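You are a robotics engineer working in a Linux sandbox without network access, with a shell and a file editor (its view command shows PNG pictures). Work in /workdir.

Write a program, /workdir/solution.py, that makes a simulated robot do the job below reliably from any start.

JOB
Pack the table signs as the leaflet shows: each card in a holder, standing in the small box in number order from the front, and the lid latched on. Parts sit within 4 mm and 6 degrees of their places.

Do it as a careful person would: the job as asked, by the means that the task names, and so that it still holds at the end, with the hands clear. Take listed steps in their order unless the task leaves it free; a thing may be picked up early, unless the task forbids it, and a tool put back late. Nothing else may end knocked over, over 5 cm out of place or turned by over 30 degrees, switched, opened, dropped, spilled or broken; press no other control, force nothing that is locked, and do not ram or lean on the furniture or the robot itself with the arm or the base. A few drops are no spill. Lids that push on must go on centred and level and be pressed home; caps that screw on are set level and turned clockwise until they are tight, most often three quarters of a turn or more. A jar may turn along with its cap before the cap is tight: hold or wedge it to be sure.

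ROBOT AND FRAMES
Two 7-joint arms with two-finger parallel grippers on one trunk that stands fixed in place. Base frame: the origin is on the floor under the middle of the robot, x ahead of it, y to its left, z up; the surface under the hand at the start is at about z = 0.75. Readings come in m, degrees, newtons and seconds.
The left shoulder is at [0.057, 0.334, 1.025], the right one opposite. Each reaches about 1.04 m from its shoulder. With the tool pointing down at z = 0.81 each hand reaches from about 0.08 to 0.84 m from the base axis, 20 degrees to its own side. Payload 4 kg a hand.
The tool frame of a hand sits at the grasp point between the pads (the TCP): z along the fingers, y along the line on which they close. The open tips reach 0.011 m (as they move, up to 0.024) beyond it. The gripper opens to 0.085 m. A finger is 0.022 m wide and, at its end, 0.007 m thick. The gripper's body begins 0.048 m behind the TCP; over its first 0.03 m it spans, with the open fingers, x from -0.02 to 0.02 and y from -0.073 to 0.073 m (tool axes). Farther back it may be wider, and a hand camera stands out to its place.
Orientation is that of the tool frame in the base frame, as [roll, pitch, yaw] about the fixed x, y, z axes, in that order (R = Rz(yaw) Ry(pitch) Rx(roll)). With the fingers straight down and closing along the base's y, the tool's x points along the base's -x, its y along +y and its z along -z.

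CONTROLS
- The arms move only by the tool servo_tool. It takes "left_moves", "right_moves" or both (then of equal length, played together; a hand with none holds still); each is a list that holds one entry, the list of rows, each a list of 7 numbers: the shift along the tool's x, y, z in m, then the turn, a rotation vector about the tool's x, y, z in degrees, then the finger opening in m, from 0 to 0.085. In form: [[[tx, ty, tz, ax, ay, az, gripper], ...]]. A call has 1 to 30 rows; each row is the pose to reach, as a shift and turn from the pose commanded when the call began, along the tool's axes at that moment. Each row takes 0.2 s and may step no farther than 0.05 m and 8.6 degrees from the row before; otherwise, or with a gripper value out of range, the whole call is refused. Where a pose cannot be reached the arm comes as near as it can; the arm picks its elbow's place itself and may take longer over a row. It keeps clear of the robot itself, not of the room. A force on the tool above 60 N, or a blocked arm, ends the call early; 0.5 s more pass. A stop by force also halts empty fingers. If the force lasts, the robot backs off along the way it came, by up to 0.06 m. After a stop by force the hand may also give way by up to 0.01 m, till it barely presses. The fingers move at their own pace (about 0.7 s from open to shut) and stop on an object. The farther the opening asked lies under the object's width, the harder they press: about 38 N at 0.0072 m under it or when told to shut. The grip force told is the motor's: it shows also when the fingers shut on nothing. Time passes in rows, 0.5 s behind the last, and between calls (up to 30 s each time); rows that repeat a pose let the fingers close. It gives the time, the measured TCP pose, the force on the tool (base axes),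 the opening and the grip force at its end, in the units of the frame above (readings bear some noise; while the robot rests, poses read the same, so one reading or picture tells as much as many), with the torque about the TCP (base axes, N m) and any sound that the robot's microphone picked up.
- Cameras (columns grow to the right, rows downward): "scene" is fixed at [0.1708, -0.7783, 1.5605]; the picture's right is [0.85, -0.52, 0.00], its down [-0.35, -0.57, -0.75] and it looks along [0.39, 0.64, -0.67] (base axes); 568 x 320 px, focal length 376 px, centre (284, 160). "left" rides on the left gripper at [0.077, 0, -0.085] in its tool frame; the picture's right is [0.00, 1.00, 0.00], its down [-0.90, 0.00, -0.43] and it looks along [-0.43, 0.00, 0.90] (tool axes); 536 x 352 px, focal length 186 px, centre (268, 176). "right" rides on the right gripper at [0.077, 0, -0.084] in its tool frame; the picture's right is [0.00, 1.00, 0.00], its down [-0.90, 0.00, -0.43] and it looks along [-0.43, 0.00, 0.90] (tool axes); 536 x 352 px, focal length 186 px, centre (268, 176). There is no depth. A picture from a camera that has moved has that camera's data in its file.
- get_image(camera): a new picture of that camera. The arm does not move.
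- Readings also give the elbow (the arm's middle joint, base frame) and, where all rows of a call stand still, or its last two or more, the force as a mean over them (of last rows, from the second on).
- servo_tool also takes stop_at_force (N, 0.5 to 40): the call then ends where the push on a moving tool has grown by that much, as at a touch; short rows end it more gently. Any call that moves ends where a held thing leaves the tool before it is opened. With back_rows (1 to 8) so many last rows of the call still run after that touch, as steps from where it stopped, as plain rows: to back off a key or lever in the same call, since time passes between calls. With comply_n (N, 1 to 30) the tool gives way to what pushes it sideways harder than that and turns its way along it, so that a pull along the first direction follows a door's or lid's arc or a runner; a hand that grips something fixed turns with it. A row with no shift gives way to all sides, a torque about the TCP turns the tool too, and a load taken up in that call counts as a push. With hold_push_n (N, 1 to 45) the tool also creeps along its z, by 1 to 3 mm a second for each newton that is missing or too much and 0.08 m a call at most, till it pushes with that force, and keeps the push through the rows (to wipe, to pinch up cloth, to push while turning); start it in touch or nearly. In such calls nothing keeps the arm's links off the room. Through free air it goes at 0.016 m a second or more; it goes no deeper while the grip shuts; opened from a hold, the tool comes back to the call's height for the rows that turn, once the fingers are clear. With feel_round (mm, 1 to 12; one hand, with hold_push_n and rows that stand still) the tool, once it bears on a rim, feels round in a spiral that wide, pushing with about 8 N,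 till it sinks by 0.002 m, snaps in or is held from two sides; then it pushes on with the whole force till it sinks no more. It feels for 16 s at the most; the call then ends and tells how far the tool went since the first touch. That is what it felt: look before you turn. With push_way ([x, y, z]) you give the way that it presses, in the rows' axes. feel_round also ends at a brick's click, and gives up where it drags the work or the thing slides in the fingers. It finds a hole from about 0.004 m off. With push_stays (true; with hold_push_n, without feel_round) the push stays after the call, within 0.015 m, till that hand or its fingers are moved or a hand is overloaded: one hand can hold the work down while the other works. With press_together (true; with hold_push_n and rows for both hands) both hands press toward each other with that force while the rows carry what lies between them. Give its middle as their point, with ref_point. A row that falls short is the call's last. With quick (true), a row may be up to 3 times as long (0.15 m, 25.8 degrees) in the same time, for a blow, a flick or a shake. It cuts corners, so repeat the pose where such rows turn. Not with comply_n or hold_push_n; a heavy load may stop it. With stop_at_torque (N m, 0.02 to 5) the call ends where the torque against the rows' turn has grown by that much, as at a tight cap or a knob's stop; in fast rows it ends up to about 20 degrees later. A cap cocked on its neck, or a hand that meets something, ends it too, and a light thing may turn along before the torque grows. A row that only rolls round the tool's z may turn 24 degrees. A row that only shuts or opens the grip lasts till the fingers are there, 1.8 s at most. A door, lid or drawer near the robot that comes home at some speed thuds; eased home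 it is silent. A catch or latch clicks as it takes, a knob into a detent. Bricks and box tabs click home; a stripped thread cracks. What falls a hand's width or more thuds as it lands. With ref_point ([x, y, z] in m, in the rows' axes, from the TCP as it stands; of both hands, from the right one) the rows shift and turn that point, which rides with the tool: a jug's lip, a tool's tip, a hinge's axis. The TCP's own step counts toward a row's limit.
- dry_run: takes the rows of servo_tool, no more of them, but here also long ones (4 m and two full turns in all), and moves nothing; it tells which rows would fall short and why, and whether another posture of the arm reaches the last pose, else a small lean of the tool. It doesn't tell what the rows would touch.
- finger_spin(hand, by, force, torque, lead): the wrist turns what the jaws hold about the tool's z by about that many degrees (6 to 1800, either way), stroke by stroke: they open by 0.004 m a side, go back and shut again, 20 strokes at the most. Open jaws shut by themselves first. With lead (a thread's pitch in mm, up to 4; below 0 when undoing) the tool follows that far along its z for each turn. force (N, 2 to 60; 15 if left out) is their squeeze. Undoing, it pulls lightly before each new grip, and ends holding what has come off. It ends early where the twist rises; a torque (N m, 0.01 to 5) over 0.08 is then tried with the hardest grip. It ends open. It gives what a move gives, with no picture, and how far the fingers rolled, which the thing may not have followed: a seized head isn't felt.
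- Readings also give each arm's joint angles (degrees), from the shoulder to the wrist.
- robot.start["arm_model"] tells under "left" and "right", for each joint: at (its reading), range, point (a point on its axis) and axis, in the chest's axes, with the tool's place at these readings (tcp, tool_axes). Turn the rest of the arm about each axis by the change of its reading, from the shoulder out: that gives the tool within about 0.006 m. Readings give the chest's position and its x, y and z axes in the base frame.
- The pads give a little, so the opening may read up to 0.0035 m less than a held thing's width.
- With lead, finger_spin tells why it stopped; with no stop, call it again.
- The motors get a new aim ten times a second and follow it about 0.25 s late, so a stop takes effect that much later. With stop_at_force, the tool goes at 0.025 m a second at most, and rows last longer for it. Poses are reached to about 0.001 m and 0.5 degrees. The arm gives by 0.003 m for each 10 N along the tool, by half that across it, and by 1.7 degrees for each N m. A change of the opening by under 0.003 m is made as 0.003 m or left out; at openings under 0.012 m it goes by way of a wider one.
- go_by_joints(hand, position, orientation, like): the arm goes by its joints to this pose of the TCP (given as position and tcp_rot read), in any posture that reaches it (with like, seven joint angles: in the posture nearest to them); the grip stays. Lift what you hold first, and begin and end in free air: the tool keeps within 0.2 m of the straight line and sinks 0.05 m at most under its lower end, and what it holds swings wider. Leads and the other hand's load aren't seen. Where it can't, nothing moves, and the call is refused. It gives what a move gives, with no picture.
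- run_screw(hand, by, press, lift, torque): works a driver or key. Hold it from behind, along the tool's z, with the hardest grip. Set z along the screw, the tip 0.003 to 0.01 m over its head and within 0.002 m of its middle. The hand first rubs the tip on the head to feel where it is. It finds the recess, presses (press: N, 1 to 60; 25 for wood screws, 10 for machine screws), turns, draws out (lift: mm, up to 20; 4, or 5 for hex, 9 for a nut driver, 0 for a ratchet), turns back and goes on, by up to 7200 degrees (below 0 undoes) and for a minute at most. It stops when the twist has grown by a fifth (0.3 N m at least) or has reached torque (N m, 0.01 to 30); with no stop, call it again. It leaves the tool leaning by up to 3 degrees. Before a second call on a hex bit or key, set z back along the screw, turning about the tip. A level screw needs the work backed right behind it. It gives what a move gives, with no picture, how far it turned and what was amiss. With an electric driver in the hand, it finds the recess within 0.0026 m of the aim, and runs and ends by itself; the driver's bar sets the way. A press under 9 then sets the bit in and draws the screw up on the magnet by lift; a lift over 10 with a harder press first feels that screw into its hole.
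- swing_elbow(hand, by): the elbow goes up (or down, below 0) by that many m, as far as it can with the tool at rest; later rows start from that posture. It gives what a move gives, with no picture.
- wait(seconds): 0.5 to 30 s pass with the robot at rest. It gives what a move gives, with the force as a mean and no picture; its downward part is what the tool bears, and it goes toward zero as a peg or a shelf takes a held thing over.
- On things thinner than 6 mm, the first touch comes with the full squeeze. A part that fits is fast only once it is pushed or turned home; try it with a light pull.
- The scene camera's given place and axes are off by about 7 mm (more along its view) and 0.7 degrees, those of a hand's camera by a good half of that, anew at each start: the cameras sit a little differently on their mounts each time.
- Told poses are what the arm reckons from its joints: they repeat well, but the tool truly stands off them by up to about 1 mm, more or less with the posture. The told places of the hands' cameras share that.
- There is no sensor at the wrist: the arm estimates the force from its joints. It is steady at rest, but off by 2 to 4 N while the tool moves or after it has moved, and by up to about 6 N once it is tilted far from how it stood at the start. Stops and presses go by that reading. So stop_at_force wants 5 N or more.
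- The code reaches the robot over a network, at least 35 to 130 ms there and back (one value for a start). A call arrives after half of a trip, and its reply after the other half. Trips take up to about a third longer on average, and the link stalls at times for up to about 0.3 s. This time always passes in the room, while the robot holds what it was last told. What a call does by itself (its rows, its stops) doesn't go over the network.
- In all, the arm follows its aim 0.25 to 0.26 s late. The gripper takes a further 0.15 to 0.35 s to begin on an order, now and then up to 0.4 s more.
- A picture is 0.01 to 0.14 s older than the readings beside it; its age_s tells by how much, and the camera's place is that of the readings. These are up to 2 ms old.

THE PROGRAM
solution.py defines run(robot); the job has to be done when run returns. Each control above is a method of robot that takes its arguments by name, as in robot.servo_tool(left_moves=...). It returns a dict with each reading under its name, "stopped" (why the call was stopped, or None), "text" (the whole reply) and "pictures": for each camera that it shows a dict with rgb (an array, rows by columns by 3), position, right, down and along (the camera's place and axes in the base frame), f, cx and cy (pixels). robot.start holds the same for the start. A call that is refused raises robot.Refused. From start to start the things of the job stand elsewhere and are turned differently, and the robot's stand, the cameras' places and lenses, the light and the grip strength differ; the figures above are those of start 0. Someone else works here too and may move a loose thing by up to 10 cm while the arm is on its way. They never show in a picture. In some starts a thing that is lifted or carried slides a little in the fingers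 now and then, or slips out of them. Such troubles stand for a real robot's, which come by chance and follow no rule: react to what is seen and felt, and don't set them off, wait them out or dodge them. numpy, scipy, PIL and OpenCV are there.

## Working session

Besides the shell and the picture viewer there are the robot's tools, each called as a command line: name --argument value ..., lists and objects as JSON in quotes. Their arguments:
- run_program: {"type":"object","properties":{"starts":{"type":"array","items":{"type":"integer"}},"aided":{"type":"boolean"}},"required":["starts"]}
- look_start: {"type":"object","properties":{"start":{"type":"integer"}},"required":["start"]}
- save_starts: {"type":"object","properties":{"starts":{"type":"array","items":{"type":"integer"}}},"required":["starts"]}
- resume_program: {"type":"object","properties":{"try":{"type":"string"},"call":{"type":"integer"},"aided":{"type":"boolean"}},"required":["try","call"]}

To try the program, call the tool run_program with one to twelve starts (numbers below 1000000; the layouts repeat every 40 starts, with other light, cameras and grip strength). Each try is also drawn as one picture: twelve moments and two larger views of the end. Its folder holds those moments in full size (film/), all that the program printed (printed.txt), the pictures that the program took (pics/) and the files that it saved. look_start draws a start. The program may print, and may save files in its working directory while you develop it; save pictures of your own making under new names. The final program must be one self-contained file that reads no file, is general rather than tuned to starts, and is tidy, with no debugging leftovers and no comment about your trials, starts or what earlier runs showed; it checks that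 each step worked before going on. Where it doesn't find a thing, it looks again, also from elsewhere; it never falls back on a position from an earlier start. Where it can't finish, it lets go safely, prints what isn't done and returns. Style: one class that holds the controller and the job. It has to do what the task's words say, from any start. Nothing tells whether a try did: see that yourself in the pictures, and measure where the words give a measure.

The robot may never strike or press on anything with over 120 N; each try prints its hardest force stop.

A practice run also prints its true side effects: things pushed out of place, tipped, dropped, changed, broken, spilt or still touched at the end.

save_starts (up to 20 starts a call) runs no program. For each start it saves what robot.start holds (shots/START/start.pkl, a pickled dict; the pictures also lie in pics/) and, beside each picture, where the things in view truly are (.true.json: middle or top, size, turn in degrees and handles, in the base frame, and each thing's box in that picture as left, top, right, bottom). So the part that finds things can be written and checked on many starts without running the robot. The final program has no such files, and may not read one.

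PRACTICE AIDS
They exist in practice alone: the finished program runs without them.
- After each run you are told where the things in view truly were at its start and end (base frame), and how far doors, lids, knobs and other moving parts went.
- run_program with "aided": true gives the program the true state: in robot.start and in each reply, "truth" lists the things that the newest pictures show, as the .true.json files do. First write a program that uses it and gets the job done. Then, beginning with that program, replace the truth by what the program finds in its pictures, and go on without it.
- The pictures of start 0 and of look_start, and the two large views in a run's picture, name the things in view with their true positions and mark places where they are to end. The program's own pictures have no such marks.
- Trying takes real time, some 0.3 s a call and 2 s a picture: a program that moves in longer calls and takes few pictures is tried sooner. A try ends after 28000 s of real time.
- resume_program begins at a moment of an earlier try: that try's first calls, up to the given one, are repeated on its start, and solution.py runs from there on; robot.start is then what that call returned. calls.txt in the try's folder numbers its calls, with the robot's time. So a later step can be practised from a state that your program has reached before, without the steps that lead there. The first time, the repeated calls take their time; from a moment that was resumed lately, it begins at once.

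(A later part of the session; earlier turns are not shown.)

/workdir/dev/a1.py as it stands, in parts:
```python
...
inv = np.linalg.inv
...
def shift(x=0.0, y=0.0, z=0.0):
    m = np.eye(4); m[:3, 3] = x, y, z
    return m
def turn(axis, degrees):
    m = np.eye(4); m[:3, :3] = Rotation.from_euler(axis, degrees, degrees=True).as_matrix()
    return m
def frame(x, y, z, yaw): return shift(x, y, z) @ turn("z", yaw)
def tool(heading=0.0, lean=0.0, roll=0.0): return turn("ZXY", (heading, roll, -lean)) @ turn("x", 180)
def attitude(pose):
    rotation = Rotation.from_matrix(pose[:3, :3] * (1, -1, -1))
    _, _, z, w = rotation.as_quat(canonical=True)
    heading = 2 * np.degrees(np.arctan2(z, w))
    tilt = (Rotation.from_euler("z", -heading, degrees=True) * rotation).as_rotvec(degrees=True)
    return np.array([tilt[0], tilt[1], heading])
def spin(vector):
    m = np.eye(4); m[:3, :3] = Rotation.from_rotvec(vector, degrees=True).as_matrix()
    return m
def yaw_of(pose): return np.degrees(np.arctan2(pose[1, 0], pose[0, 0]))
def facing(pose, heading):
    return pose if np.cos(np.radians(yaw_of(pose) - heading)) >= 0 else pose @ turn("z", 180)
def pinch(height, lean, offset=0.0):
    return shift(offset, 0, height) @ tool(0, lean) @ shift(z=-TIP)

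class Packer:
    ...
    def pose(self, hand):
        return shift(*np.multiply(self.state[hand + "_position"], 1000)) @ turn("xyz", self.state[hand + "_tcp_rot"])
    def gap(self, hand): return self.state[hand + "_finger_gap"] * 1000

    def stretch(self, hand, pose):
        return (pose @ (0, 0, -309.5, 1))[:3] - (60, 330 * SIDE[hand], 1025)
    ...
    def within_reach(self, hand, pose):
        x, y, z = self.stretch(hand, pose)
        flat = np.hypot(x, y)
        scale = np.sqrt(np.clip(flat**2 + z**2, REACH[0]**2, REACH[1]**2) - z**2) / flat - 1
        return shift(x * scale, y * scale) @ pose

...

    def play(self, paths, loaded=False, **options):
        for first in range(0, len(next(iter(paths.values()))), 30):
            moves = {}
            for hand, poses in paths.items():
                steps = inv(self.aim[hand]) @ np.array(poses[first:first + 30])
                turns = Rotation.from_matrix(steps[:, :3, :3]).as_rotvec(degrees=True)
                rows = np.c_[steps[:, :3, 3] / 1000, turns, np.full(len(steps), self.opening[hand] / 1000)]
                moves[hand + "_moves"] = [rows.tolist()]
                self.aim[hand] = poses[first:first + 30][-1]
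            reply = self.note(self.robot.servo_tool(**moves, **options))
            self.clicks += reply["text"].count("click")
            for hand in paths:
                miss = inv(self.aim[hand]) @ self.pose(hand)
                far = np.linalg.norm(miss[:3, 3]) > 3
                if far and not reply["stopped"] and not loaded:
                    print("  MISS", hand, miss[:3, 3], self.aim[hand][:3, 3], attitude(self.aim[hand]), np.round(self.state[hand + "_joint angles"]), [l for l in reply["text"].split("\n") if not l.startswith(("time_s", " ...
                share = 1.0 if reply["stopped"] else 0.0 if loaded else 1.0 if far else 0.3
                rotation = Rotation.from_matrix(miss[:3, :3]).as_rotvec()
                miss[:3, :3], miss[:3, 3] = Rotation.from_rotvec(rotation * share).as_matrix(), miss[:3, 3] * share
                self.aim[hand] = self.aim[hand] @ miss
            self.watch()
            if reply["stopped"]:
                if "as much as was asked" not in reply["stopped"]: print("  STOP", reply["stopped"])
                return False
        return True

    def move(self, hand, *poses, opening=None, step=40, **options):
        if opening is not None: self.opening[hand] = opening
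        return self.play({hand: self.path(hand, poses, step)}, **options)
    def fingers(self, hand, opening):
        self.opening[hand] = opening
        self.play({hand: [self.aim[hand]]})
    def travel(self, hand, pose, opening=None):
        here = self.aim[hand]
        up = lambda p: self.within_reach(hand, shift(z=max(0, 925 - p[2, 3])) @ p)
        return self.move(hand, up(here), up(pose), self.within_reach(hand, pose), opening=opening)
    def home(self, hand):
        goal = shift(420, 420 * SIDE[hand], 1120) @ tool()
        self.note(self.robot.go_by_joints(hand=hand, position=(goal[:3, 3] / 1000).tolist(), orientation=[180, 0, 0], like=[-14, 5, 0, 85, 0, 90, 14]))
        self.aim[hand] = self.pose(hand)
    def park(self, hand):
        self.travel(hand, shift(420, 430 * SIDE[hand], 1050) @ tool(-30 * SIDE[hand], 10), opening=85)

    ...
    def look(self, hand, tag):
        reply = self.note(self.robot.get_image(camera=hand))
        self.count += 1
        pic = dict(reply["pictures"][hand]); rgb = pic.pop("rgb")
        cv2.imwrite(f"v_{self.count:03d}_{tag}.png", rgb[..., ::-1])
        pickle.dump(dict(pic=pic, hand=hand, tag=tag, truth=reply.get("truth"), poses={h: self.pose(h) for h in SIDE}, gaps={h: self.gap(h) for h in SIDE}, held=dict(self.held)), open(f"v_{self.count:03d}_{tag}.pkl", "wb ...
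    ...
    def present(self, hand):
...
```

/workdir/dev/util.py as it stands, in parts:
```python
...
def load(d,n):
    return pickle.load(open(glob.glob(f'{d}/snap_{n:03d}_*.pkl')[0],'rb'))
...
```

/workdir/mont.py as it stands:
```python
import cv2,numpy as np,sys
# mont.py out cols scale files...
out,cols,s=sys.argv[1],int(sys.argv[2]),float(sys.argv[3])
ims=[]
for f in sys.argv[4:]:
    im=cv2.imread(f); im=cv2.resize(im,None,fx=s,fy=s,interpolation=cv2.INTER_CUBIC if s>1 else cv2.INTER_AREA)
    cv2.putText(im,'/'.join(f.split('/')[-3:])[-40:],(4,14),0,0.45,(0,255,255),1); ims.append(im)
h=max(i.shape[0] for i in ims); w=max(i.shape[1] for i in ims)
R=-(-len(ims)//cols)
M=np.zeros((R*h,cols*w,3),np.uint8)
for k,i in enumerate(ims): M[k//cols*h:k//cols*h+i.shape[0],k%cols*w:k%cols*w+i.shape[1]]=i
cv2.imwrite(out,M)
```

resume_program --try "027_start44" --call 182 --aided true

```text
start 44: the program ran to its end; ended at 341 s after 21 calls; force stops 0; side effects: none; picture: runs/030_start44/film.png
truly, at the start (base frame, m): small clear box middle [0.528, -0.191, 0.797], turned -93.0 degrees; lid with the black handle middle [0.487, -0.474, 0.769], turned -114.0 degrees; acrylic sign holder middle [0.425, 0.063, 0.781], turned -80.0 degrees; red table card middle [0.566, 0.236, 0.791], turned -10.0 degrees; acrylic sign holder middle [0.491, 0.057, 0.781], turned -89.0 degrees; yellow table card middle [0.556, 0.177, 0.791], turned -10.0 degrees; acrylic sign holder middle [0.561, 0.037, 0.781], turned -94.0 degrees; green table card middle [0.572, 0.266, 0.791], turned -10.0 degrees; acrylic sign holder middle [0.683, 0.02, 0.781], turned -91.0 degrees; blue table card middle [0.56, 0.203, 0.791], turned -10.0 degrees; right latch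 of the small box middle [0.522, -0.304, 0.81], turned to 158.0 degrees (shut 0.0, open 158.0); left latch of the small box middle [0.533, -0.077, 0.81], turned to 158.0 degrees (shut 0.0, open 158.0); table sign leaflet middle [0.747, -0.402, 0.895], turned -91.0 degrees; card rack middle [0.563, 0.219, 0.76], turned -10.0 degrees; marker pack middle [0.465, 0.335, 0.759], turned -3.0 degrees; red timer middle [0.615, 0.335, 0.759], turned -95.0 degrees
truly, at the end (base frame, m): small clear box middle [0.528, -0.191, 0.797], turned -93.0 degrees; lid with the black handle middle [0.487, -0.474, 0.769], turned -114.0 degrees; acrylic sign holder middle [0.589, -0.194, 0.785], turned -93.0 degrees; red table card middle [0.466, -0.188, 0.793], turned -93.0 degrees; acrylic sign holder middle [0.466, -0.187, 0.785], turned -93.0 degrees; yellow table card middle [0.507, -0.188, 0.793], turned -93.0 degrees; acrylic sign holder middle [0.506, -0.189, 0.785], turned -93.0 degrees; green table card middle [0.372, 0.107, 0.751], turned -13.0 degrees; acrylic sign holder middle [0.548, -0.192, 0.785], turned -93.0 degrees; blue table card middle [0.56, 0.203, 0.791], turned -10.0 degrees; left latch of the small box middle [0.533, -0.077, 0.81], turned to 158.0 degrees (shut 0.0, open 158.0); right latch of the small box middle [0.522, -0.304, 0.81], turned to 157.8 degrees (shut 0.0, open 158.0); card rack middle [0.563, 0.22, 0.76], turned -10.0 degrees; marker pack middle [0.465, 0.335, 0.759], turned -3.0 degrees; table sign leaflet middle [0.747, -0.402, 0.895], turned -91.0 degrees; red timer middle [0.615, 0.335, 0.759], turned -95.0 degrees
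truly, parts that move: right latch of the small box turns from 0 (shut) to 158 (open) degrees: 158 at the start, 157.8 to 158 on the way, 157.8 at the end; left latch of the small box turns from 0 (shut) to 158 (open) degrees: 158 at the start, 157.8 to 158 on the way, 158 at the end; brown kit box left front ear turns from 90 (shut) to 0 (open) degrees: -0 at the start, -0 to -0 on the way, -0 at the end; brown kit box inner wall turns from 90 (shut) to 0 (open) degrees: -0 at the start, -0 to -0 on the way, -0 at the end; brown kit box wall top turns from 90 (shut) to 0 (open) degrees: -0 at the start, -0 to -0 on the way, -0 at the end; brown kit box front wall turns from 90 (shut) to 0 (open) degrees: -0 at the start, -0 to -0 on the way, -0 at the end
card [0.548, -0.028, 0.751] -4.0 90 header 266.0
False [550.4 -16.2 772.5] [-0.8 -0.5  0.6]
  MOVED green table card [0.548, -0.028, 0.751] [0.52, 0.034, 0.751] -4.0 90 t 316.2
[511.4  54.2 772.1] [ 0.9 -1.   5.1] [509.1  42.3 751.2] 85.80070139088848
card [0.52, 0.034, 0.751] -4.0 90 header 266.0
  MOVED green table card [0.52, 0.034, 0.751] [0.45, 0.043, 0.751] -13.0 90 t 320.2
[448.4  75.  771.4] [ 1.8 -0.1  8.7] [437.5  79.3 750.2] -15.098958884185803
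card [0.45, 0.043, 0.751] -13.0 90 header 77.0
  MOVED green table card [0.45, 0.043, 0.751] [0.373, 0.106, 0.751] -13.0 90 t 322.7
[366.7 145.1 771.6] [ 0.4 -1.5  6.5] [355.7 149.4 750.5] -15.198772493224114
card [0.373, 0.106, 0.751] -13.0 90 header 77.0
card [0.372, 0.107, 0.751] -13.0 90 header 257.0
tool z [ 0.8  0.6 -0. ] stretch 519.9898029413894 tip [368.2  90.4 751.5   1. ]
  MISS left [-14.7 -28.2  -1.8] [309.1  45.9 751.5] [ 90.  -0. -53.] [  84.   82.   -9.   90. -122. -102.   92.] ["left hand out of reach, approached as far as the arm can: row 22 (row 22: the arm would meet the robot's body; short by 0.007 m and 0.0 degrees)"]
[  84.   82.   -9.   90. -122. -102.   92.] [0.1051, -0.084, 1.0849]
  MISS left [-15.  -28.7 -52.1] [349.   76.  751.5] [ 90.  -0. -53.] [  84.   82.  -10.   91. -122. -102.   92.] ["left hand out of reach, approached as far as the arm can: row 1 (row 1: the arm would meet the robot's body; short by 0.008 m and 0.0 degrees)"]
True [-15.  -28.7 -52.1] [  84.   82.  -10.   91. -122. -102.   92.]
gap 0.0 [-0.1, -2.7, 1.1]
  MISS left [ 41.7 221.6 244.1] [520.  245.4 940.4] [ -0. -40. -90.] [  84.   82.  -10.   91. -122. -102.   92.] ["left hand out of reach, approached as far as the arm can: row 1 (row 1: the arm would meet the robot's body; short by 0.018 m and 0.0 degrees)"]
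[  84.   82.  -10.   91. -122. -102.   92.] [0.1049, -0.0839, 1.086] {'name': 'green table card', 'centre': [0.372, 0.107, 0.751], 'size': [0.14, 0.002, 0.07], 'yaw': -13.0, 'tilt': 90, 'foot_top_z': [0.75, 0.751]}
```

```bash
cd /workdir; python3 mont.py v/m.png 3 1.0 runs/030_start44/v_*.png
```

```text
(no output)
```

View /workdir/v/m.png

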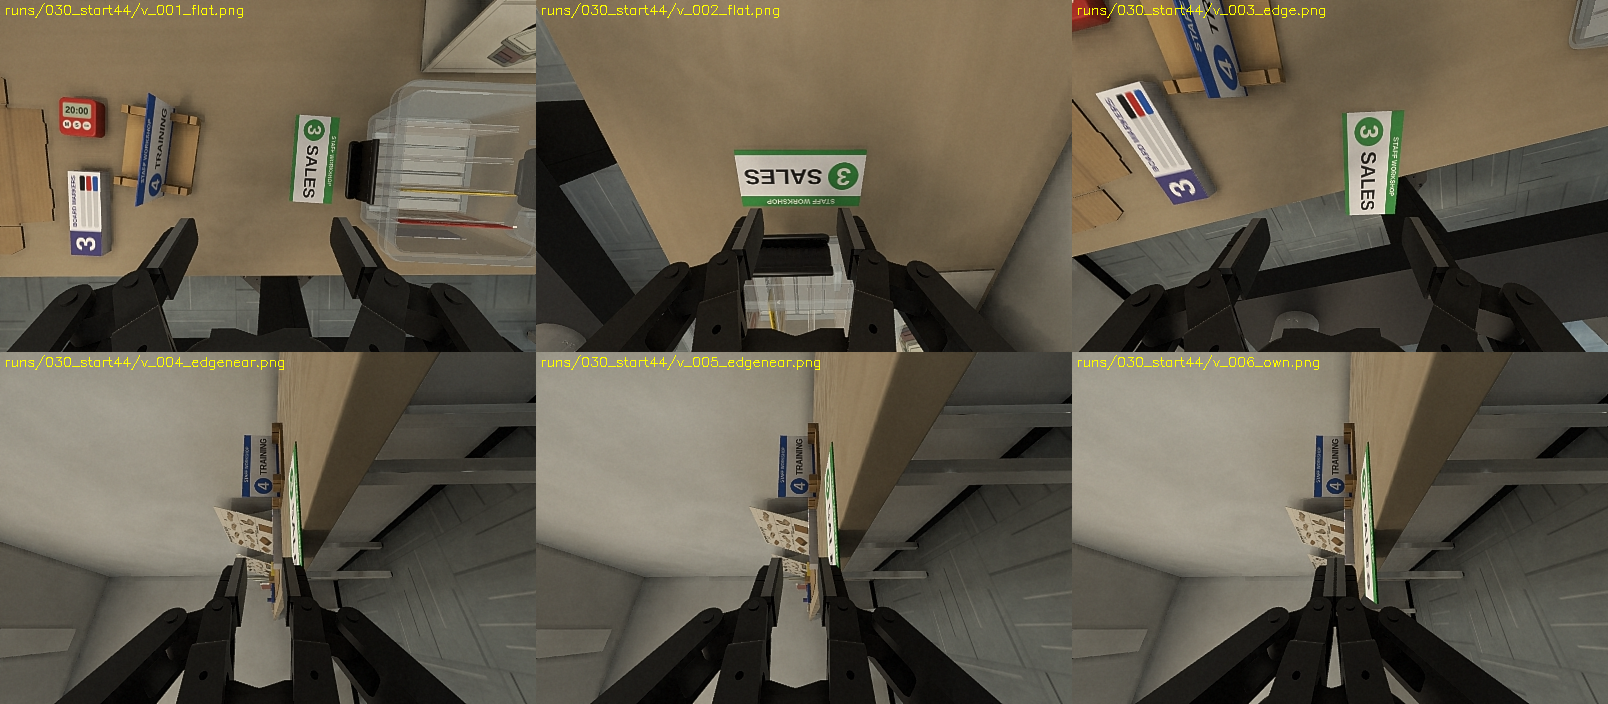

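```bash
cd /workdir; cat > dev/x6.py <<'E'

class X(Packer):
    def note(self, reply):
        self.told = {k: 9 for k in self.truth}
        return super().note(reply)
    def flat(self, name, header):
        t = next(t for k, t in self.truth.items() if name in k)
        yaw = t["yaw"] + 90
        if np.cos(np.radians(yaw - header)) < 0: yaw += 180
        return frame(t["centre"][0] * 1000, t["centre"][1] * 1000, 751.5, yaw + 180)
    def run(self):
        hand, name = "left", "green table"
        self.home(hand)
        self.travel(hand, shift(500, 50, 950) @ tool(0, 20), opening=85)
        self.look(hand, "flat")
        card = self.flat(name, -90)
        for opening, force, x, y, angle in ((85, 12, 560, 30, 0), (85, 12, 460, 30, -40), (85, 25, 560, 30, 40), (85, 12, 560, 30, -40), (85, 6, 460, 30, -40), (85, 25, 460, 30, 40), (85, 12, 600, 30, 40)):
            card = facing(card, 45)
            press = tool() @ shift(z=-11)
            self.travel(hand, shift(z=60) @ card @ press, opening=opening)
            self.move(hand, shift(z=8) @ card @ press, step=20)
            self.move(hand, shift(z=-12) @ card @ press, step=4, stop_at_force=6)
            self.play({hand: [self.aim[hand]] * 4}, loaded=True, hold_push_n=force)
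            self.aim[hand] = self.pose(hand)
            held = inv(self.aim[hand]) @ card
            goal = frame(x, y, 751.5, yaw_of(card) + angle)
            self.move(hand, goal @ inv(held), step=12, loaded=True, hold_push_n=force)
            z, f, tq = self.pose(hand)[2, 3], self.state[hand + "_force"], self.state[hand + "_wrist_torque"]
            self.aim[hand] = self.pose(hand)
            self.move(hand, shift(z=20) @ self.aim[hand], shift(z=100) @ self.aim[hand], step=15)
            self.look(hand, "flat")
            new = self.flat(name, yaw_of(card) + angle / 2 + 180)
            print(opening, force, "asked", (goal - card)[:2, 3], angle, "got", (new - card)[:2, 3], round(yaw_of(inv(card) @ new)), "z", round(z, 1), f, tq)
            card = new
def run(robot): X(robot).run()
E
cat dev/a1.py dev/x6.py > solution.py
```

```text
(no output)
```

resume_program --try "027_start44" --call 182 --aided true

```text
start 44: the program ran to its end; ended at 386 s after 52 calls; force stops 0; side effects: none; picture: runs/031_start44/film.png
truly, at the start (base frame, m): small clear box middle [0.528, -0.191, 0.797], turned -93.0 degrees; lid with the black handle middle [0.487, -0.474, 0.769], turned -114.0 degrees; acrylic sign holder middle [0.425, 0.063, 0.781], turned -80.0 degrees; red table card middle [0.566, 0.236, 0.791], turned -10.0 degrees; acrylic sign holder middle [0.491, 0.057, 0.781], turned -89.0 degrees; yellow table card middle [0.556, 0.177, 0.791], turned -10.0 degrees; acrylic sign holder middle [0.561, 0.037, 0.781], turned -94.0 degrees; green table card middle [0.572, 0.266, 0.791], turned -10.0 degrees; acrylic sign holder middle [0.683, 0.02, 0.781], turned -91.0 degrees; blue table card middle [0.56, 0.203, 0.791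], turned -10.0 degrees; right latch of the small box middle [0.522, -0.304, 0.81], turned to 158.0 degrees (shut 0.0, open 158.0); left latch of the small box middle [0.533, -0.077, 0.81], turned to 158.0 degrees (shut 0.0, open 158.0); table sign leaflet middle [0.747, -0.402, 0.895], turned -91.0 degrees; card rack middle [0.563, 0.219, 0.76], turned -10.0 degrees; marker pack middle [0.465, 0.335, 0.759], turned -3.0 degrees; red timer middle [0.615, 0.335, 0.759], turned -95.0 degrees
truly, at the end (base frame, m): small clear box middle [0.528, -0.191, 0.797], turned -93.0 degrees; lid with the black handle middle [0.487, -0.474, 0.769], turned -114.0 degrees; acrylic sign holder middle [0.589, -0.194, 0.785], turned -93.0 degrees; red table card middle [0.466, -0.188, 0.793], turned -93.0 degrees; acrylic sign holder middle [0.466, -0.187, 0.785], turned -93.0 degrees; yellow table card middle [0.507, -0.188, 0.793], turned -93.0 degrees; acrylic sign holder middle [0.506, -0.189, 0.785], turned -93.0 degrees; green table card middle [0.584, 0.02, 0.751], turned -4.0 degrees; acrylic sign holder middle [0.548, -0.192, 0.785], turned -93.0 degrees; blue table card middle [0.56, 0.203, 0.791], turned -10.0 degrees; left latch of the small box middle [0.533, -0.077, 0.81], turned to 158.0 degrees (shut 0.0, open 158.0); card rack middle [0.563, 0.22, 0.76], turned -10.0 degrees; right latch of the small box middle [0.522, -0.304, 0.81], turned to 157.8 degrees (shut 0.0, open 158.0); red timer middle [0.615, 0.335, 0.759], turned -95.0 degrees; marker pack middle [0.465, 0.335, 0.759], turned -3.0 degrees; table sign leaflet middle [0.747, -0.402, 0.895], turned -91.0 degrees
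truly, parts that move: right latch of the small box turns from 0 (shut) to 158 (open) degrees: 158 at the start, 157.8 to 158 on the way, 157.8 at the end; left latch of the small box turns from 0 (shut) to 158 (open) degrees: 158 at the start, 158 to 158 on the way, 158 at the end; brown kit box left front ear turns from 90 (shut) to 0 (open) degrees: -0 at the start, -0 to -0 on the way, -0 at the end; brown kit box inner wall turns from 90 (shut) to 0 (open) degrees: -0 at the start, -0 to -0 on the way, -0 at the end; brown kit box wall top turns from 90 (shut) to 0 (open) degrees: -0 at the start, -0 to -0 on the way, -0 at the end; brown kit box front wall turns from 90 (shut) to 0 (open) degrees: -0 at the start, -0 to -0 on the way, -0 at the end
  MISS left [ 3.8 -0.9  6.4] [561.5  25.4 861.4] [-0.2  0.5 86. ] [  33.   47.    4.   71.   -4.   62. -115.] []
85 12 asked [12. 58.] 0 got [12. 52.] 0 z 761.4 [0.1, -3.9, 11.7] [-0.04, 0.17, 0.02]
  STOP stopped in row 3 (left hand): the held thing left the tool; the commanded pose is now the measured one
85 12 asked [-100.    6.] -40 got [-83.  -6.] -27 z 760.8 [5.5, 0.5, 10.9] [-0.3, -0.11, -0.01]
  STOP stopped in row 4 (left hand): the held thing left the tool; the commanded pose is now the measured one
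85 25 asked [83. 12.] 40 got [73.  2.] 25 z 760.6 [-7.9, 2.7, 24.2] [-0.27, 0.59, -0.23]
  MISS left [ 1.7 -2.9  6.8] [560.   27.1 861.3] [-0.1  0.1 44.4] [ 29.  47.  -4.  72.   3.  62. -77.] []
85 12 asked [10. 10.] -40 got [8. 8.] -7 z 761.3 [-2.9, 0.2, 11.8] [-0.09, -0.01, 0.23]
85 6 asked [-98.   2.] -40 got [-74. -11.] -23 z 762.1 [4.0, 0.2, 4.2] [-0.02, 0.42, -0.1]
  MISS left [ 5.6 -5.8 15.3] [469.2  23.5 860.1] [-2.2  0.9 93. ] [  44.   38.   11.   92.   -9.   51. -123.] []
85 25 asked [-24.  13.] 40 got [-13.  10.] 6 z 760.1 [8.0, -4.6, 24.5] [0.11, -0.16, -0.43]
  MISS left [ 1.3 -0.5  5.7] [599.6  28.  861.7] [ 0.4  0.3 99.8] [  36.   51.   16.   62.  -13.   68. -121.] []
85 12 asked [129.   3.] 40 got [113.  -7.] 26 z 761.7 [-3.7, 0.1, 10.1] [-0.08, 0.07, -0.24]
```

```bash
cd /workdir; cat > dev/x7.py <<'E'

class X(Packer):
    def note(self, reply):
        self.told = {k: 9 for k in self.truth}
        return super().note(reply)
    def path(self, hand, poses, step):
        return [self.within_reach(hand, p) for p in super().path(hand, poses, step * 0.8)]
    def flat(self, name, header):
        t = next(t for k, t in self.truth.items() if name in k)
        yaw = t["yaw"] + 90
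        if np.cos(np.radians(yaw - header)) < 0: yaw += 180
        return frame(t["centre"][0] * 1000, t["centre"][1] * 1000, 750, yaw + 180)
    def stroke(self, hand, card, press, opening, goals, force):
        self.travel(hand, shift(z=60) @ card @ press, opening=opening)
        self.move(hand, shift(z=8) @ card @ press, step=20)
        self.move(hand, shift(z=-12) @ card @ press, step=4, stop_at_force=6)
        print("touch", self.pose(hand)[2, 3], self.gap(hand))
        self.play({hand: [self.aim[hand]] * 3}, loaded=True, hold_push_n=force)
        self.aim[hand] = self.pose(hand)
        held = inv(self.aim[hand]) @ card
        self.move(hand, *[g @ inv(held) for g in goals], step=14, loaded=True, hold_push_n=force)
        z, f = self.pose(hand)[2, 3], self.state[hand + "_force"]
        self.aim[hand] = self.pose(hand)
        self.move(hand, shift(z=20) @ self.aim[hand], step=15)
        self.travel(hand, shift(*goals[-1][:2, 3], 900) @ tool(0, 20), opening=85)
        self.look(hand, "flat")
        new = self.flat("green table", yaw_of(goals[-1]) + 180)
        print(opening, force, "asked", goals[-1][:2, 3], round(yaw_of(goals[-1])), "got", new[:2, 3], round(yaw_of(new)), "z", round(z, 1), f)
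        return new
    def run(self):
        hand, name, XE = "left", "green table", 345
        self.home(hand)
        self.travel(hand, shift(500, 50, 950) @ tool(0, 20), opening=85)
        self.look(hand, "flat")
        card = self.flat(name, -90)
        card = self.stroke(hand, card, shift(10) @ tool(-90) @ shift(z=-24), 0, [frame(480, 40, 750, yaw_of(card))], 10)
        card = self.stroke(hand, card, tool(-90) @ shift(z=-14), 77, [frame(*card[:3, 3], -20), frame(XE + 70, 120, 750, -20)], 5)
        card = self.stroke(hand, card, tool(-90) @ shift(z=-14), 77, [frame(XE + 9 - 3.5, 135, 750, -15)], 5)
        card = card @ shift(35, 0, 1) @ turn("z", -90) @ turn("x", 90)
        grip = pinch(52, 40, 0)
        g = card @ grip
        print("tool z", g[:3, 2], "stretch", np.linalg.norm(self.stretch(hand, g)), "tip", g @ (0, 0, 24, 1))
        upright = frame(520, 230, 870, -90) @ grip
        self.move(hand, upright, opening=24)
        self.move(hand, shift(-20, 40, 150) @ g @ shift(z=-50), g @ shift(z=-50))
        print(np.round(self.state[hand + "_joint angles"]), self.state[hand + "_elbow"])
        self.look(hand, "edgenear")
        print(self.move(hand, g, step=10, stop_at_force=8), (inv(g) @ self.pose(hand))[:3, 3], np.round(self.state[hand + "_joint angles"]))
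        self.look(hand, "edgenear")
        self.fingers(hand, 0)
        print("gap", self.gap(hand), self.state[hand + "_force"])
        self.held[hand] = name, inv(self.pose(hand)) @ card
        self.move(hand, shift(z=20) @ g, shift(0, 30, 150) @ g, upright, step=30)
        self.look(hand, "own")
        print(np.round(self.state[hand + "_joint angles"]), self.state[hand + "_elbow"], self.truth["green table card"])
def run(robot): X(robot).run()
E
cat dev/a1.py dev/x7.py > solution.py
```

```text
(no output)
```

resume_program --try "027_start44" --call 182 --aided true

```text
start 44: the program crashed; ended at 374 s after 31 calls; force stops 0; side effects: none; picture: runs/032_start44/film.png
truly, at the start (base frame, m): small clear box middle [0.528, -0.191, 0.797], turned -93.0 degrees; lid with the black handle middle [0.487, -0.474, 0.769], turned -114.0 degrees; acrylic sign holder middle [0.425, 0.063, 0.781], turned -80.0 degrees; red table card middle [0.566, 0.236, 0.791], turned -10.0 degrees; acrylic sign holder middle [0.491, 0.057, 0.781], turned -89.0 degrees; yellow table card middle [0.556, 0.177, 0.791], turned -10.0 degrees; acrylic sign holder middle [0.561, 0.037, 0.781], turned -94.0 degrees; green table card middle [0.572, 0.266, 0.791], turned -10.0 degrees; acrylic sign holder middle [0.683, 0.02, 0.781], turned -91.0 degrees; blue table card middle [0.56, 0.203, 0.791], turned -10.0 degrees; right latch of the small box middle [0.522, -0.304, 0.81], turned to 158.0 degrees (shut 0.0, open 158.0); left latch of the small box middle [0.533, -0.077, 0.81], turned to 158.0 degrees (shut 0.0, open 158.0); table sign leaflet middle [0.747, -0.402, 0.895], turned -91.0 degrees; card rack middle [0.563, 0.219, 0.76], turned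 -10.0 degrees; marker pack middle [0.465, 0.335, 0.759], turned -3.0 degrees; red timer middle [0.615, 0.335, 0.759], turned -95.0 degrees
truly, at the end (base frame, m): small clear box middle [0.528, -0.191, 0.797], turned -93.0 degrees; lid with the black handle middle [0.487, -0.474, 0.769], turned -114.0 degrees; acrylic sign holder middle [0.589, -0.194, 0.785], turned -93.0 degrees; red table card middle [0.466, -0.188, 0.793], turned -93.0 degrees; acrylic sign holder middle [0.466, -0.187, 0.785], turned -93.0 degrees; yellow table card middle [0.507, -0.188, 0.793], turned -93.0 degrees; acrylic sign holder middle [0.506, -0.189, 0.785], turned -93.0 degrees; green table card middle [0.38, 0.057, 0.751], turned -75.0 degrees; acrylic sign holder middle [0.548, -0.192, 0.785], turned -93.0 degrees; blue table card middle [0.56, 0.203, 0.791], turned -10.0 degrees; card rack middle [0.563, 0.22, 0.76], turned -10.0 degrees; marker pack middle [0.465, 0.335, 0.759], turned -3.0 degrees; red timer middle [0.615, 0.335, 0.759], turned -95.0 degrees; brown kit box inner wall middle [0.54, 0.431, 0.751], turned to -0.0 degrees (shut 90.0, open 0.0); brown kit box wall top middle [0.54, 0.46, 0.751], turned to -0.0 degrees (shut 90.0, open 0.0); right latch of the small box middle [0.522, -0.304, 0.81], turned to 157.8 degrees (shut 0.0, open 158.0)
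truly, parts that move: right latch of the small box turns from 0 (shut) to 158 (open) degrees: 158 at the start, 157.8 to 158 on the way, 157.8 at the end; left latch of the small box turns from 0 (shut) to 158 (open) degrees: 158 at the start, 158 to 158 on the way, 158 at the end; brown kit box left front ear turns from 90 (shut) to 0 (open) degrees: -0 at the start, -0 to -0 on the way, -0 at the end; brown kit box inner wall turns from 90 (shut) to 0 (open) degrees: -0 at the start, -0 to -0 on the way, -0 at the end; brown kit box wall top turns from 90 (shut) to 0 (open) degrees: -0 at the start, -0 to -0 on the way, -0 at the end; brown kit box front wall turns from 90 (shut) to 0 (open) degrees: -0 at the start, -0 to -0 on the way, -0 at the end
touch 775.5 0.0
  MISS left [-2.7 -3.3  4.7] [484.   47.4 795.1] [-0.5 -0.5 -3.8] [ 25.  45. -14.  93.  14.  44. -41.] []
0 10 asked [480.  40.] 86 got [485.  35.] 85 z 775.1 [1.6, -3.2, 8.6]
touch 764.0 77.60000000000001
77 5 asked [415. 120.] -20 got [443. 108.] -106 z 764.8 [1.6, -0.7, 5.1]
touch 764.0 77.2
77 5 asked [350.5 135. ] -15 got [380.  57.] 15 z 764.8 [0.3, -0.4, 3.7]
tool z [ 0.9 -0.4 -0. ] stretch 306.10161280760065 tip [363.6  52.6 751.    1. ]
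Traceback (most recent call last):
  File "solution.py", line 488, in run
    def run(robot): X(robot).run()
                    ~~~~~~~~~~~~^^
  File "solution.py", line 477, in run
    self.move(hand, shift(-20, 40, 150) @ g @ shift(z=-50), g @ shift(z=-50))
    ~~~~~~~~~^^^^^^^^^^^^^^^^^^^^^^^^^^^^^^^^^^^^^^^^^^^^^^^^^^^^^^^^^^^^^^^^
  File "solution.py", line 121, in move
    return self.play({hand: self.path(hand, poses, step)}, **options)
           ~~~~~~~~~^^^^^^^^^^^^^^^^^^^^^^^^^^^^^^^^^^^^^^^^^^^^^^^^^
  File "solution.py", line 102, in play
    reply = self.note(self.robot.servo_tool(**moves, **options))
                      ~~~~~~~~~~~~~~~~~~~~~^^^^^^^^^^^^^^^^^^^^
Refused: row 11 steps farther than a row can; nothing moved
```

```bash
cd /workdir; python3 mont.py v/m.png 3 0.9 runs/032_start44/v_*.png runs/032_start44/film/0[3-9]*.png runs/032_start44/film/10*.png
```

```text
(no output)
```

View /workdir/v/m.png

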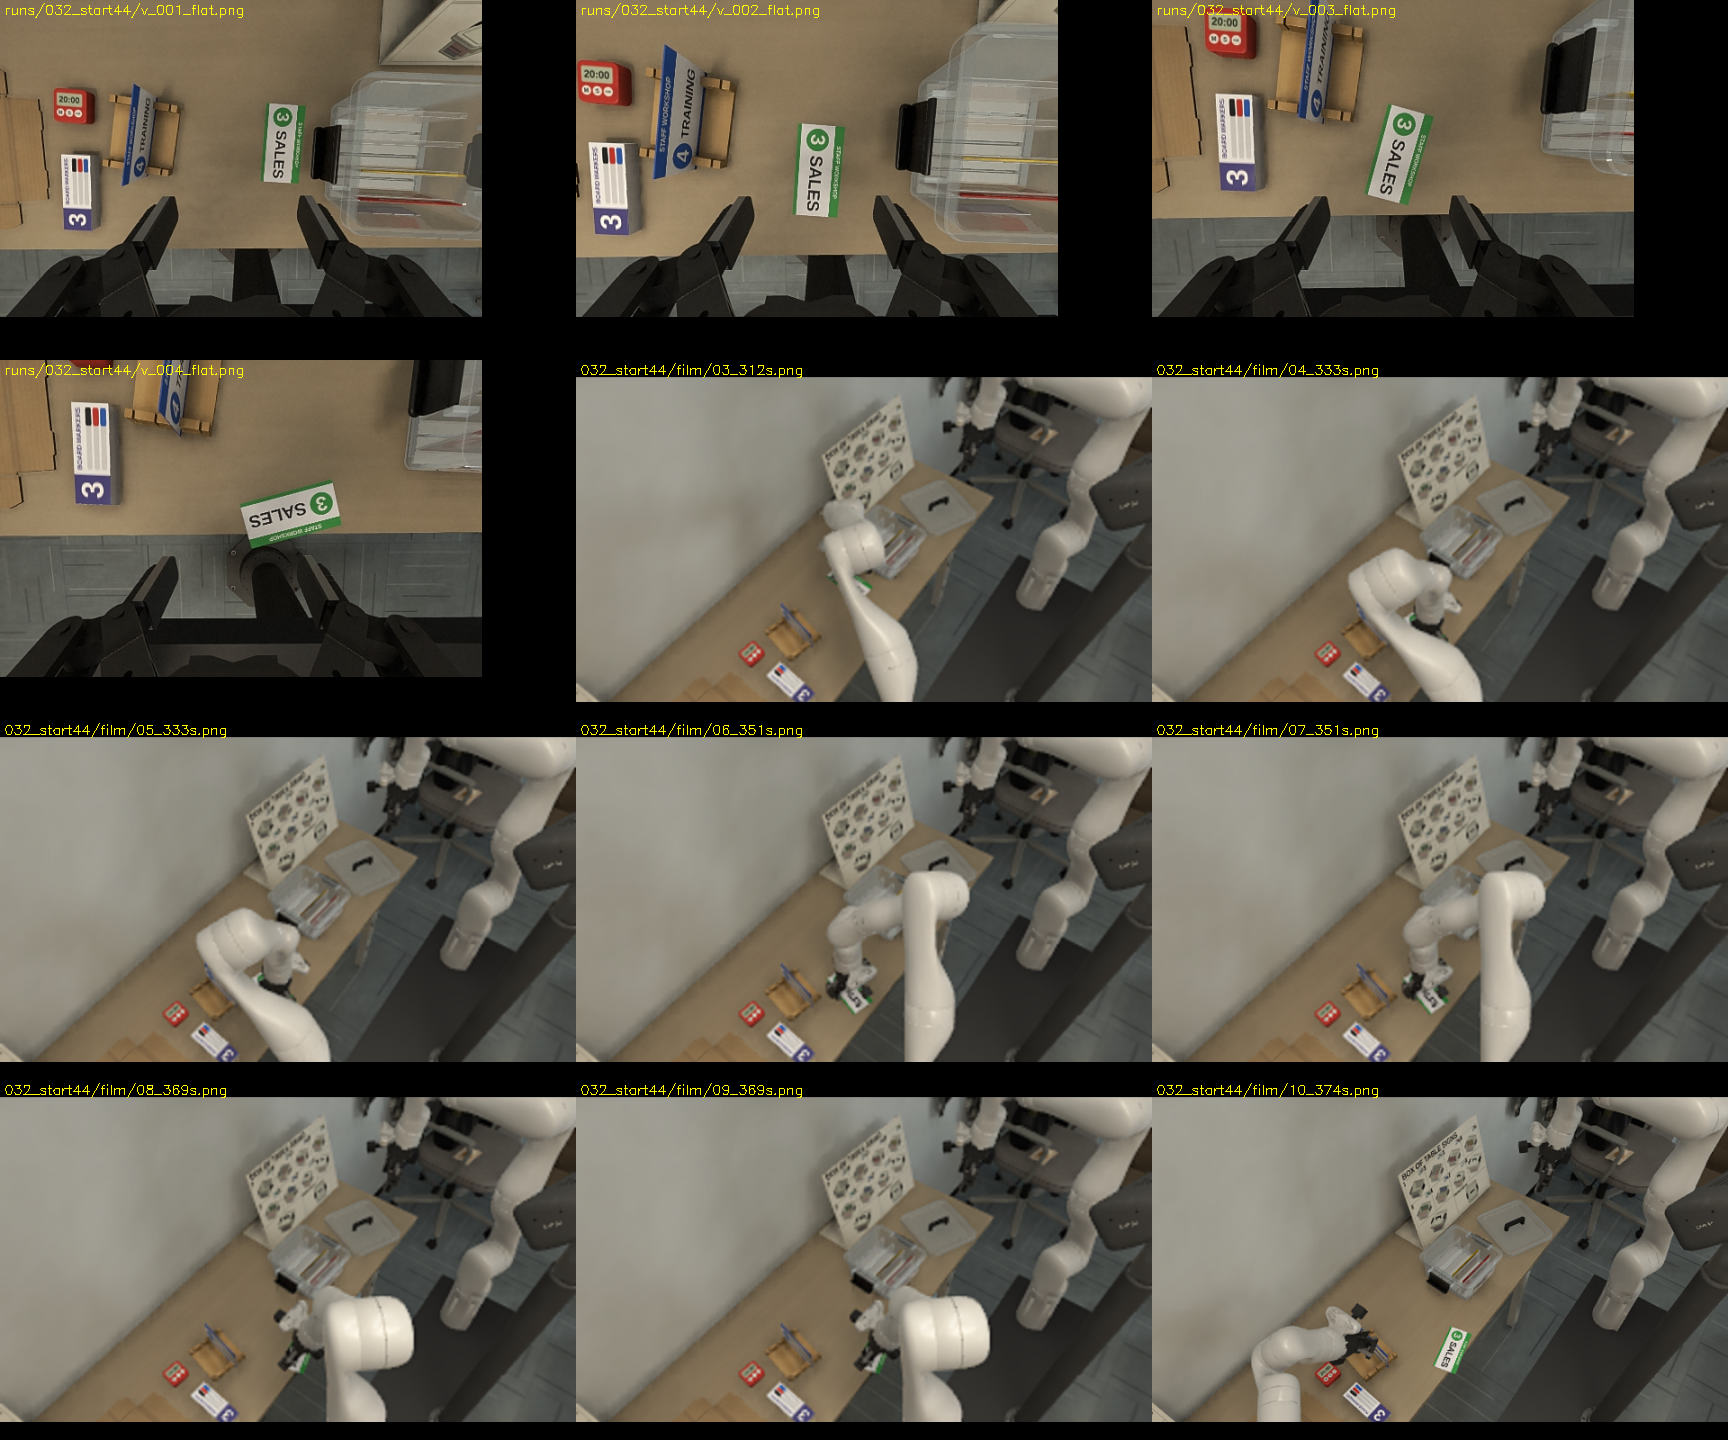

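```bash
cd /workdir; python3 - <<'E'
s=open('dev/a1.py').read()
old=s[s.index('    def path(self'):s.index('    def play(')]
new='''    def path(self, hand, poses, step):
        rows, last = [], self.aim[hand]
        for pose in poses:
            a, b = (np.r_[p[:3, 3], attitude(p)] for p in (last, pose))
            count = int(max(np.linalg.norm((b - a)[:3]) / step, np.linalg.norm((b - a)[3:]) / 6)) + 1
            while True:
                leg = [self.within_reach(hand, shift(*q[:3]) @ turn("z", q[5]) @ spin((q[3], q[4], 0)) @ tool()) for q in np.linspace(a, b, count + 1)[1:]]
                if np.linalg.norm(np.diff([p[:3, 3] for p in [last] + leg], axis=0), axis=1).max() < 48: break
                count += 1
            rows += leg
            last = leg[-1]
        return rows

'''
s=s.replace(old,new)
open('dev/a1.py','w').write(s)
s=open('dev/x7.py').read()
s=s.replace('''    def path(self, hand, poses, step):
        return [self.within_reach(hand, p) for p in super().path(hand, poses, step * 0.8)]
''','')
a=s.index('        card = self.stroke(hand, card, shift(10)'); b=s.index('        print("tool z"')
s=s[:a]+'''        card = self.stroke(hand, card, shift(10) @ tool(-90) @ shift(z=-24), 0, [frame(560, 30, 750, yaw_of(card))], 10)
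        card = self.stroke(hand, card, tool() @ shift(z=-11), 85, [frame(440, 50, 750, yaw_of(card) - 25)], 12)
        card = self.stroke(hand, card, shift(0, -15) @ tool(-90) @ shift(z=-24), 0, [frame(XE + 40, 125, 750, yaw_of(card))], 10)
        card = self.stroke(hand, card, shift(0, -15) @ tool(-90) @ shift(z=-24), 0, [frame(XE + 16, 125, 750, yaw_of(card))], 10)
        delta = yaw_of(card)
        card = card @ shift(35, 0, 1) @ turn("z", -90) @ turn("x", 90)
        grip = pinch(42, delta + 52, -46)
        g = card @ grip
'''+s[b:]
s=s.replace("upright = frame(520, 230, 870, -90) @ grip","upright = shift(520, 230, 940) @ tool(-90, 55)")
s=s.replace('''self.truth["green table card"])
''','''self.truth["green table card"])
        lean = delta + 52
        total = lean + 35
        spot = frame(520, 60, 930, -90) @ shift(z=35) @ turn("y", lean - total / 2) @ shift(z=-35)
        self.move(hand, spot @ grip, step=30)
        print(attitude(self.aim[hand]), np.round(self.state[hand + "_joint angles"]))
        take = spot @ turn("z", 180) @ pinch(48, 35, -25)
        self.travel("right", take @ shift(z=-60), opening=20)
        self.look("right", "take")
        self.move("right", take, step=10, stop_at_force=8)
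        self.fingers("right", 0)
        print("  handover gap", self.gap("right"), self.state["right_force"], self.state["left_force"], attitude(take), np.round(self.state["right_joint angles"]))
        self.held["right"] = name, inv(self.pose("right")) @ self.pose("left") @ self.held.pop("left")[1] @ turn("z", 180)
        self.fingers("left", 20)
        self.move("left", self.aim["left"] @ shift(z=-70), step=15)
        self.park("left")
        self.present("right")
''')
open('dev/x7.py','w').write(s)
E
cat dev/a1.py dev/x7.py > solution.py
```

```text
(no output)
```

resume_program --try "027_start44" --call 182 --aided true

```text
start 44: the program crashed; ended at 396 s after 51 calls; force stops 0; side effects: none; picture: runs/033_start44/film.png
truly, at the start (base frame, m): small clear box middle [0.528, -0.191, 0.797], turned -93.0 degrees; lid with the black handle middle [0.487, -0.474, 0.769], turned -114.0 degrees; acrylic sign holder middle [0.425, 0.063, 0.781], turned -80.0 degrees; red table card middle [0.566, 0.236, 0.791], turned -10.0 degrees; acrylic sign holder middle [0.491, 0.057, 0.781], turned -89.0 degrees; yellow table card middle [0.556, 0.177, 0.791], turned -10.0 degrees; acrylic sign holder middle [0.561, 0.037, 0.781], turned -94.0 degrees; green table card middle [0.572, 0.266, 0.791], turned -10.0 degrees; acrylic sign holder middle [0.683, 0.02, 0.781], turned -91.0 degrees; blue table card middle [0.56, 0.203, 0.791], turned -10.0 degrees; right latch of the small box middle [0.522, -0.304, 0.81], turned to 158.0 degrees (shut 0.0, open 158.0); left latch of the small box middle [0.533, -0.077, 0.81], turned to 158.0 degrees (shut 0.0, open 158.0); table sign leaflet middle [0.747, -0.402, 0.895], turned -91.0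 degrees; card rack middle [0.563, 0.219, 0.76], turned -10.0 degrees; marker pack middle [0.465, 0.335, 0.759], turned -3.0 degrees; red timer middle [0.615, 0.335, 0.759], turned -95.0 degrees
truly, at the end (base frame, m): small clear box middle [0.528, -0.191, 0.797], turned -93.0 degrees; lid with the black handle middle [0.487, -0.474, 0.769], turned -114.0 degrees; acrylic sign holder middle [0.589, -0.194, 0.785], turned -93.0 degrees; red table card middle [0.466, -0.188, 0.793], turned -93.0 degrees; acrylic sign holder middle [0.466, -0.187, 0.785], turned -93.0 degrees; yellow table card middle [0.507, -0.188, 0.793], turned -93.0 degrees; acrylic sign holder middle [0.506, -0.189, 0.785], turned -93.0 degrees; green table card middle [0.364, 0.123, 0.751], turned -22.0 degrees; acrylic sign holder middle [0.548, -0.192, 0.785], turned -93.0 degrees; blue table card middle [0.56, 0.203, 0.791], turned -10.0 degrees; left latch of the small box middle [0.533, -0.077, 0.81], turned to 158.0 degrees (shut 0.0, open 158.0); card rack middle [0.563, 0.22, 0.76], turned -10.0 degrees; brown kit box left front ear middle [0.417, 0.491, 0.751], turned to -0.0 degrees (shut 90.0, open 0.0); marker pack middle [0.465, 0.335, 0.759], turned -3.0 degrees; brown kit box inner wall middle [0.54, 0.431, 0.751], turned to -0.0 degrees (shut 90.0, open 0.0); brown kit box wall top middle [0.54, 0.46, 0.751], turned to -0.0 degrees (shut 90.0, open 0.0)
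truly, parts that move: right latch of the small box turns from 0 (shut) to 158 (open) degrees: 158 at the start, 157.8 to 158 on the way, 157.8 at the end; left latch of the small box turns from 0 (shut) to 158 (open) degrees: 158 at the start, 158 to 158 on the way, 158 at the end; brown kit box left front ear turns from 90 (shut) to 0 (open) degrees: -0 at the start, -0 to -0 on the way, -0 at the end; brown kit box inner wall turns from 90 (shut) to 0 (open) degrees: -0 at the start, -0 to -0 on the way, -0 at the end; brown kit box wall top turns from 90 (shut) to 0 (open) degrees: -0 at the start, -0 to -0 on the way, -0 at the end; brown kit box front wall turns from 90 (shut) to 0 (open) degrees: -0 at the start, -0 to -0 on the way, -0 at the end
  -0. -142.] [-145.  126.  -52.  134.   54.   51.  175.] ['left hand out of reach, approached as far as the arm can: row 4 (row 4: joint 2, 7 at its end (1 is at the shoulder); short by 0.008 m and 1.0 degrees)']
True [ -59.8  -43.1 -113.4] [-145.  126.  -52.  134.   54.   51.  175.]
gap 0.0 [0.5, -0.7, 1.6]
  MISS left [-147.5  218.5   57.9] [520. 230. 940.] [ -0. -55. -90.] [-138.  126.  -49.  134.   56.   44.  176.] ['left hand out of reach, approached as far as the arm can: row 3 (row 3: joint 2, 7 at its end (1 is at the shoulder); short by 0.019 m and 1.0 degrees)']
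  SLIP green table left d [-22.9   9.3  -3.2] tilt 90 want 90.2 gap 0.0 t 372.8 at [0.364, 0.123, 0.751]
[-138.  126.  -49.  134.   56.   44.  176.] [-0.2009, 0.5521, 0.78] {'name': 'green table card', 'centre': [0.364, 0.123, 0.751], 'size': [0.14, 0.002, 0.07], 'yaw': -22.0, 'tilt': 90, 'foot_top_z': [0.75, 0.751]}
  SLIP green table left d [  27.3 -114.4 -310.5] tilt 90 want 42.3 gap 0.0 t 378.1 at [0.364, 0.123, 0.751]
[ -0.1 -77.5 -90. ] [-50.  81. -85. 100.   3.  41.  85.]
  SLIP green table left d [  27.3 -114.5 -309.8] tilt 90 want 42.3 gap 0.0 t 383.1 at [0.364, 0.123, 0.751]
  SLIP green table left d [  27.3 -114.5 -309.8] tilt 90 want 42.3 gap 0.0 t 386.3 at [0.364, 0.123, 0.751]
  SLIP green table left d [  27.  -114.5 -309.9] tilt 90 want 42.3 gap 0.0 t 387.8 at [0.364, 0.123, 0.751]
  handover gap 0.0 [2.7, -0.3, -2.1] [1.6, 0.3, 1.1] [  0.  -77.5  90. ] [-12.  52. -26. 103. -78.  59. 149.]
  SLIP green table right d [ -27.   114.5 -309.9] tilt 90 want 42.3 gap 0.0 t 389.2 at [0.364, 0.123, 0.751]
  SLIP green table right d [ -27.   114.5 -309.9] tilt 90 want 42.3 gap 0.0 t 390.9 at [0.364, 0.123, 0.751]
  SLIP green table right d [ -27.2  114.9 -309.8] tilt 90 want 42.3 gap 0.0 t 395.9 at [0.364, 0.123, 0.751]
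Traceback (most recent call last):
  File "solution.py", line 508, in run
    def run(robot): X(robot).run()
                    ~~~~~~~~~~~~^^
  File "solution.py", line 507, in run
    self.present("right")
    ~~~~~~~~~~~~^^^^^^^^^
  File "solution.py", line 279, in present
    spot = frame(np.clip(self.box[0, 3], 540, 620), self.box[1, 3] + 215, 865, -15 * SIDE[hand])
                         ^^^^^^^^
AttributeError: 'X' object has no attribute 'box'
```

```bash
cd /workdir; head -12 runs/033_start44/printed.txt | cut -c1-330; python3 - <<'E'
import pickle
d=pickle.load(open('shots/0/start.pkl','rb'))
import json
for h in ('left','right'):
    m=d['arm_model'][h]; print(h, json.dumps(m)[:1500])
E
```

```text
touch 775.4 0.0
  MISS left [-1.6 -4.7  6.5] [562.6  35.8 795.2] [-0.5 -0.4 -3.8] [ 22.  52. -14.  76.  14.  54. -36.] []
0 10 asked [560.  30.] 86 got [560.  25.] 85 z 775.2 [0.0, -5.1, 10.3]
touch 762.4 85.2
  STOP stopped in row 2 (left hand): the held thing left the tool; the commanded pose is now the measured one
85 12 asked [440.  50.] 60 got [462.  38.] 68 z 760.9 [3.9, 1.5, 13.0]
touch 775.4 0.0
  MISS left [-2.8 -1.2  4. ] [401.1 116.9 795.3] [ -0.1  -0.5 -22.2] [ 20.  36. -16. 114.  18.  32. -27.] []
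0 10 asked [385. 125.] 68 got [395. 115.] 68 z 775.3 [3.1, -1.5, 8.6]
touch 775.2 0.0
  MISS left [-5.  -0.2  4.1] [379.5 117.5 795. ] [ -0.2  -0.4 -21.9] [ 22.  35. -16. 118.  18.  30. -29.] []
0 10 asked [361. 125.] 68 got [364. 123.] 68 z 775.0 [4.6, -2.1, 8.9]
left {"at": [-40.31, 32.88, -76.16, 76.32, 31.98, 94.08, 149.15], "range": [[-175.0, 175.0], [-126.0, 126.0], [-175.0, 175.0], [2.0, 145.0], [-175.0, 175.0], [-117.0, 117.0], [-175.0, 175.0]], "point": [[0.06, 0.33, -0.1284], [0.0565, 0.3341, 0.0], [0.1395, 0.4128, 0.1767], [0.2236, 0.4822, 0.3567], [0.3993, 0.3714, 0.3752], [0.49, 0.3172, 0.3829], [0.4902, 0.3171, 0.2154]], "axis": [[0.0, 0.0, -1.0], [-0.647, 0.7625, 0.0], [0.4139, 0.3512, 0.8398], [0.467, 0.71, -0.5271], [0.8571, -0.5101, 0.0724], [0.5113, 0.8594, 0.0013], [0.0017, 0.0005, -1.0]], "slides": [false, false, false, false, false, false, false], "tcp": [0.4904, 0.3172, 0.0734], "tool_axes": [[-1.0, -0.0016, -0.0017], [-0.0016, 1.0, 0.0005], [0.0017, 0.0005, -1.0]]}
right {"at": [0.31, 20.63, -38.22, 84.59, 12.73, 79.2, 140.94], "range": [[-175.0, 175.0], [-126.0, 126.0], [-175.0, 175.0], [2.0, 145.0], [-175.0, 175.0], [-117.0, 117.0], [-175.0, 175.0]], "point": [[0.06, -0.33, -0.1284], [0.06, -0.3354, 0.0], [0.1342, -0.3413, 0.1969], [0.2046, -0.336, 0.3952], [0.3597, -0.2017, 0.3575], [0.4403, -0.1359, 0.3376], [0.44, -0.1356, 0.1702]], "axis": [[0.0, 0.0, 1.0], [-0.0055, 1.0, 0.0], [-0.3523, -0.0019, -0.9359], [-0.5833, 0.7825, 0.218], [-0.7618, -0.6201, 0.1874], [-0.631, 0.7757, 0.0015], [0.001, -0.0011, 1.0]], "slides": [false, false, false, false, false, false, false], "tcp": [0.4398, -0.1354, 0.0281], "tool_axes": [[-1.0, -0.0013, 0.001], [-0.0013, 1.0, 0.0011], [-0.001, 0.0011, -1.0]]}
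```

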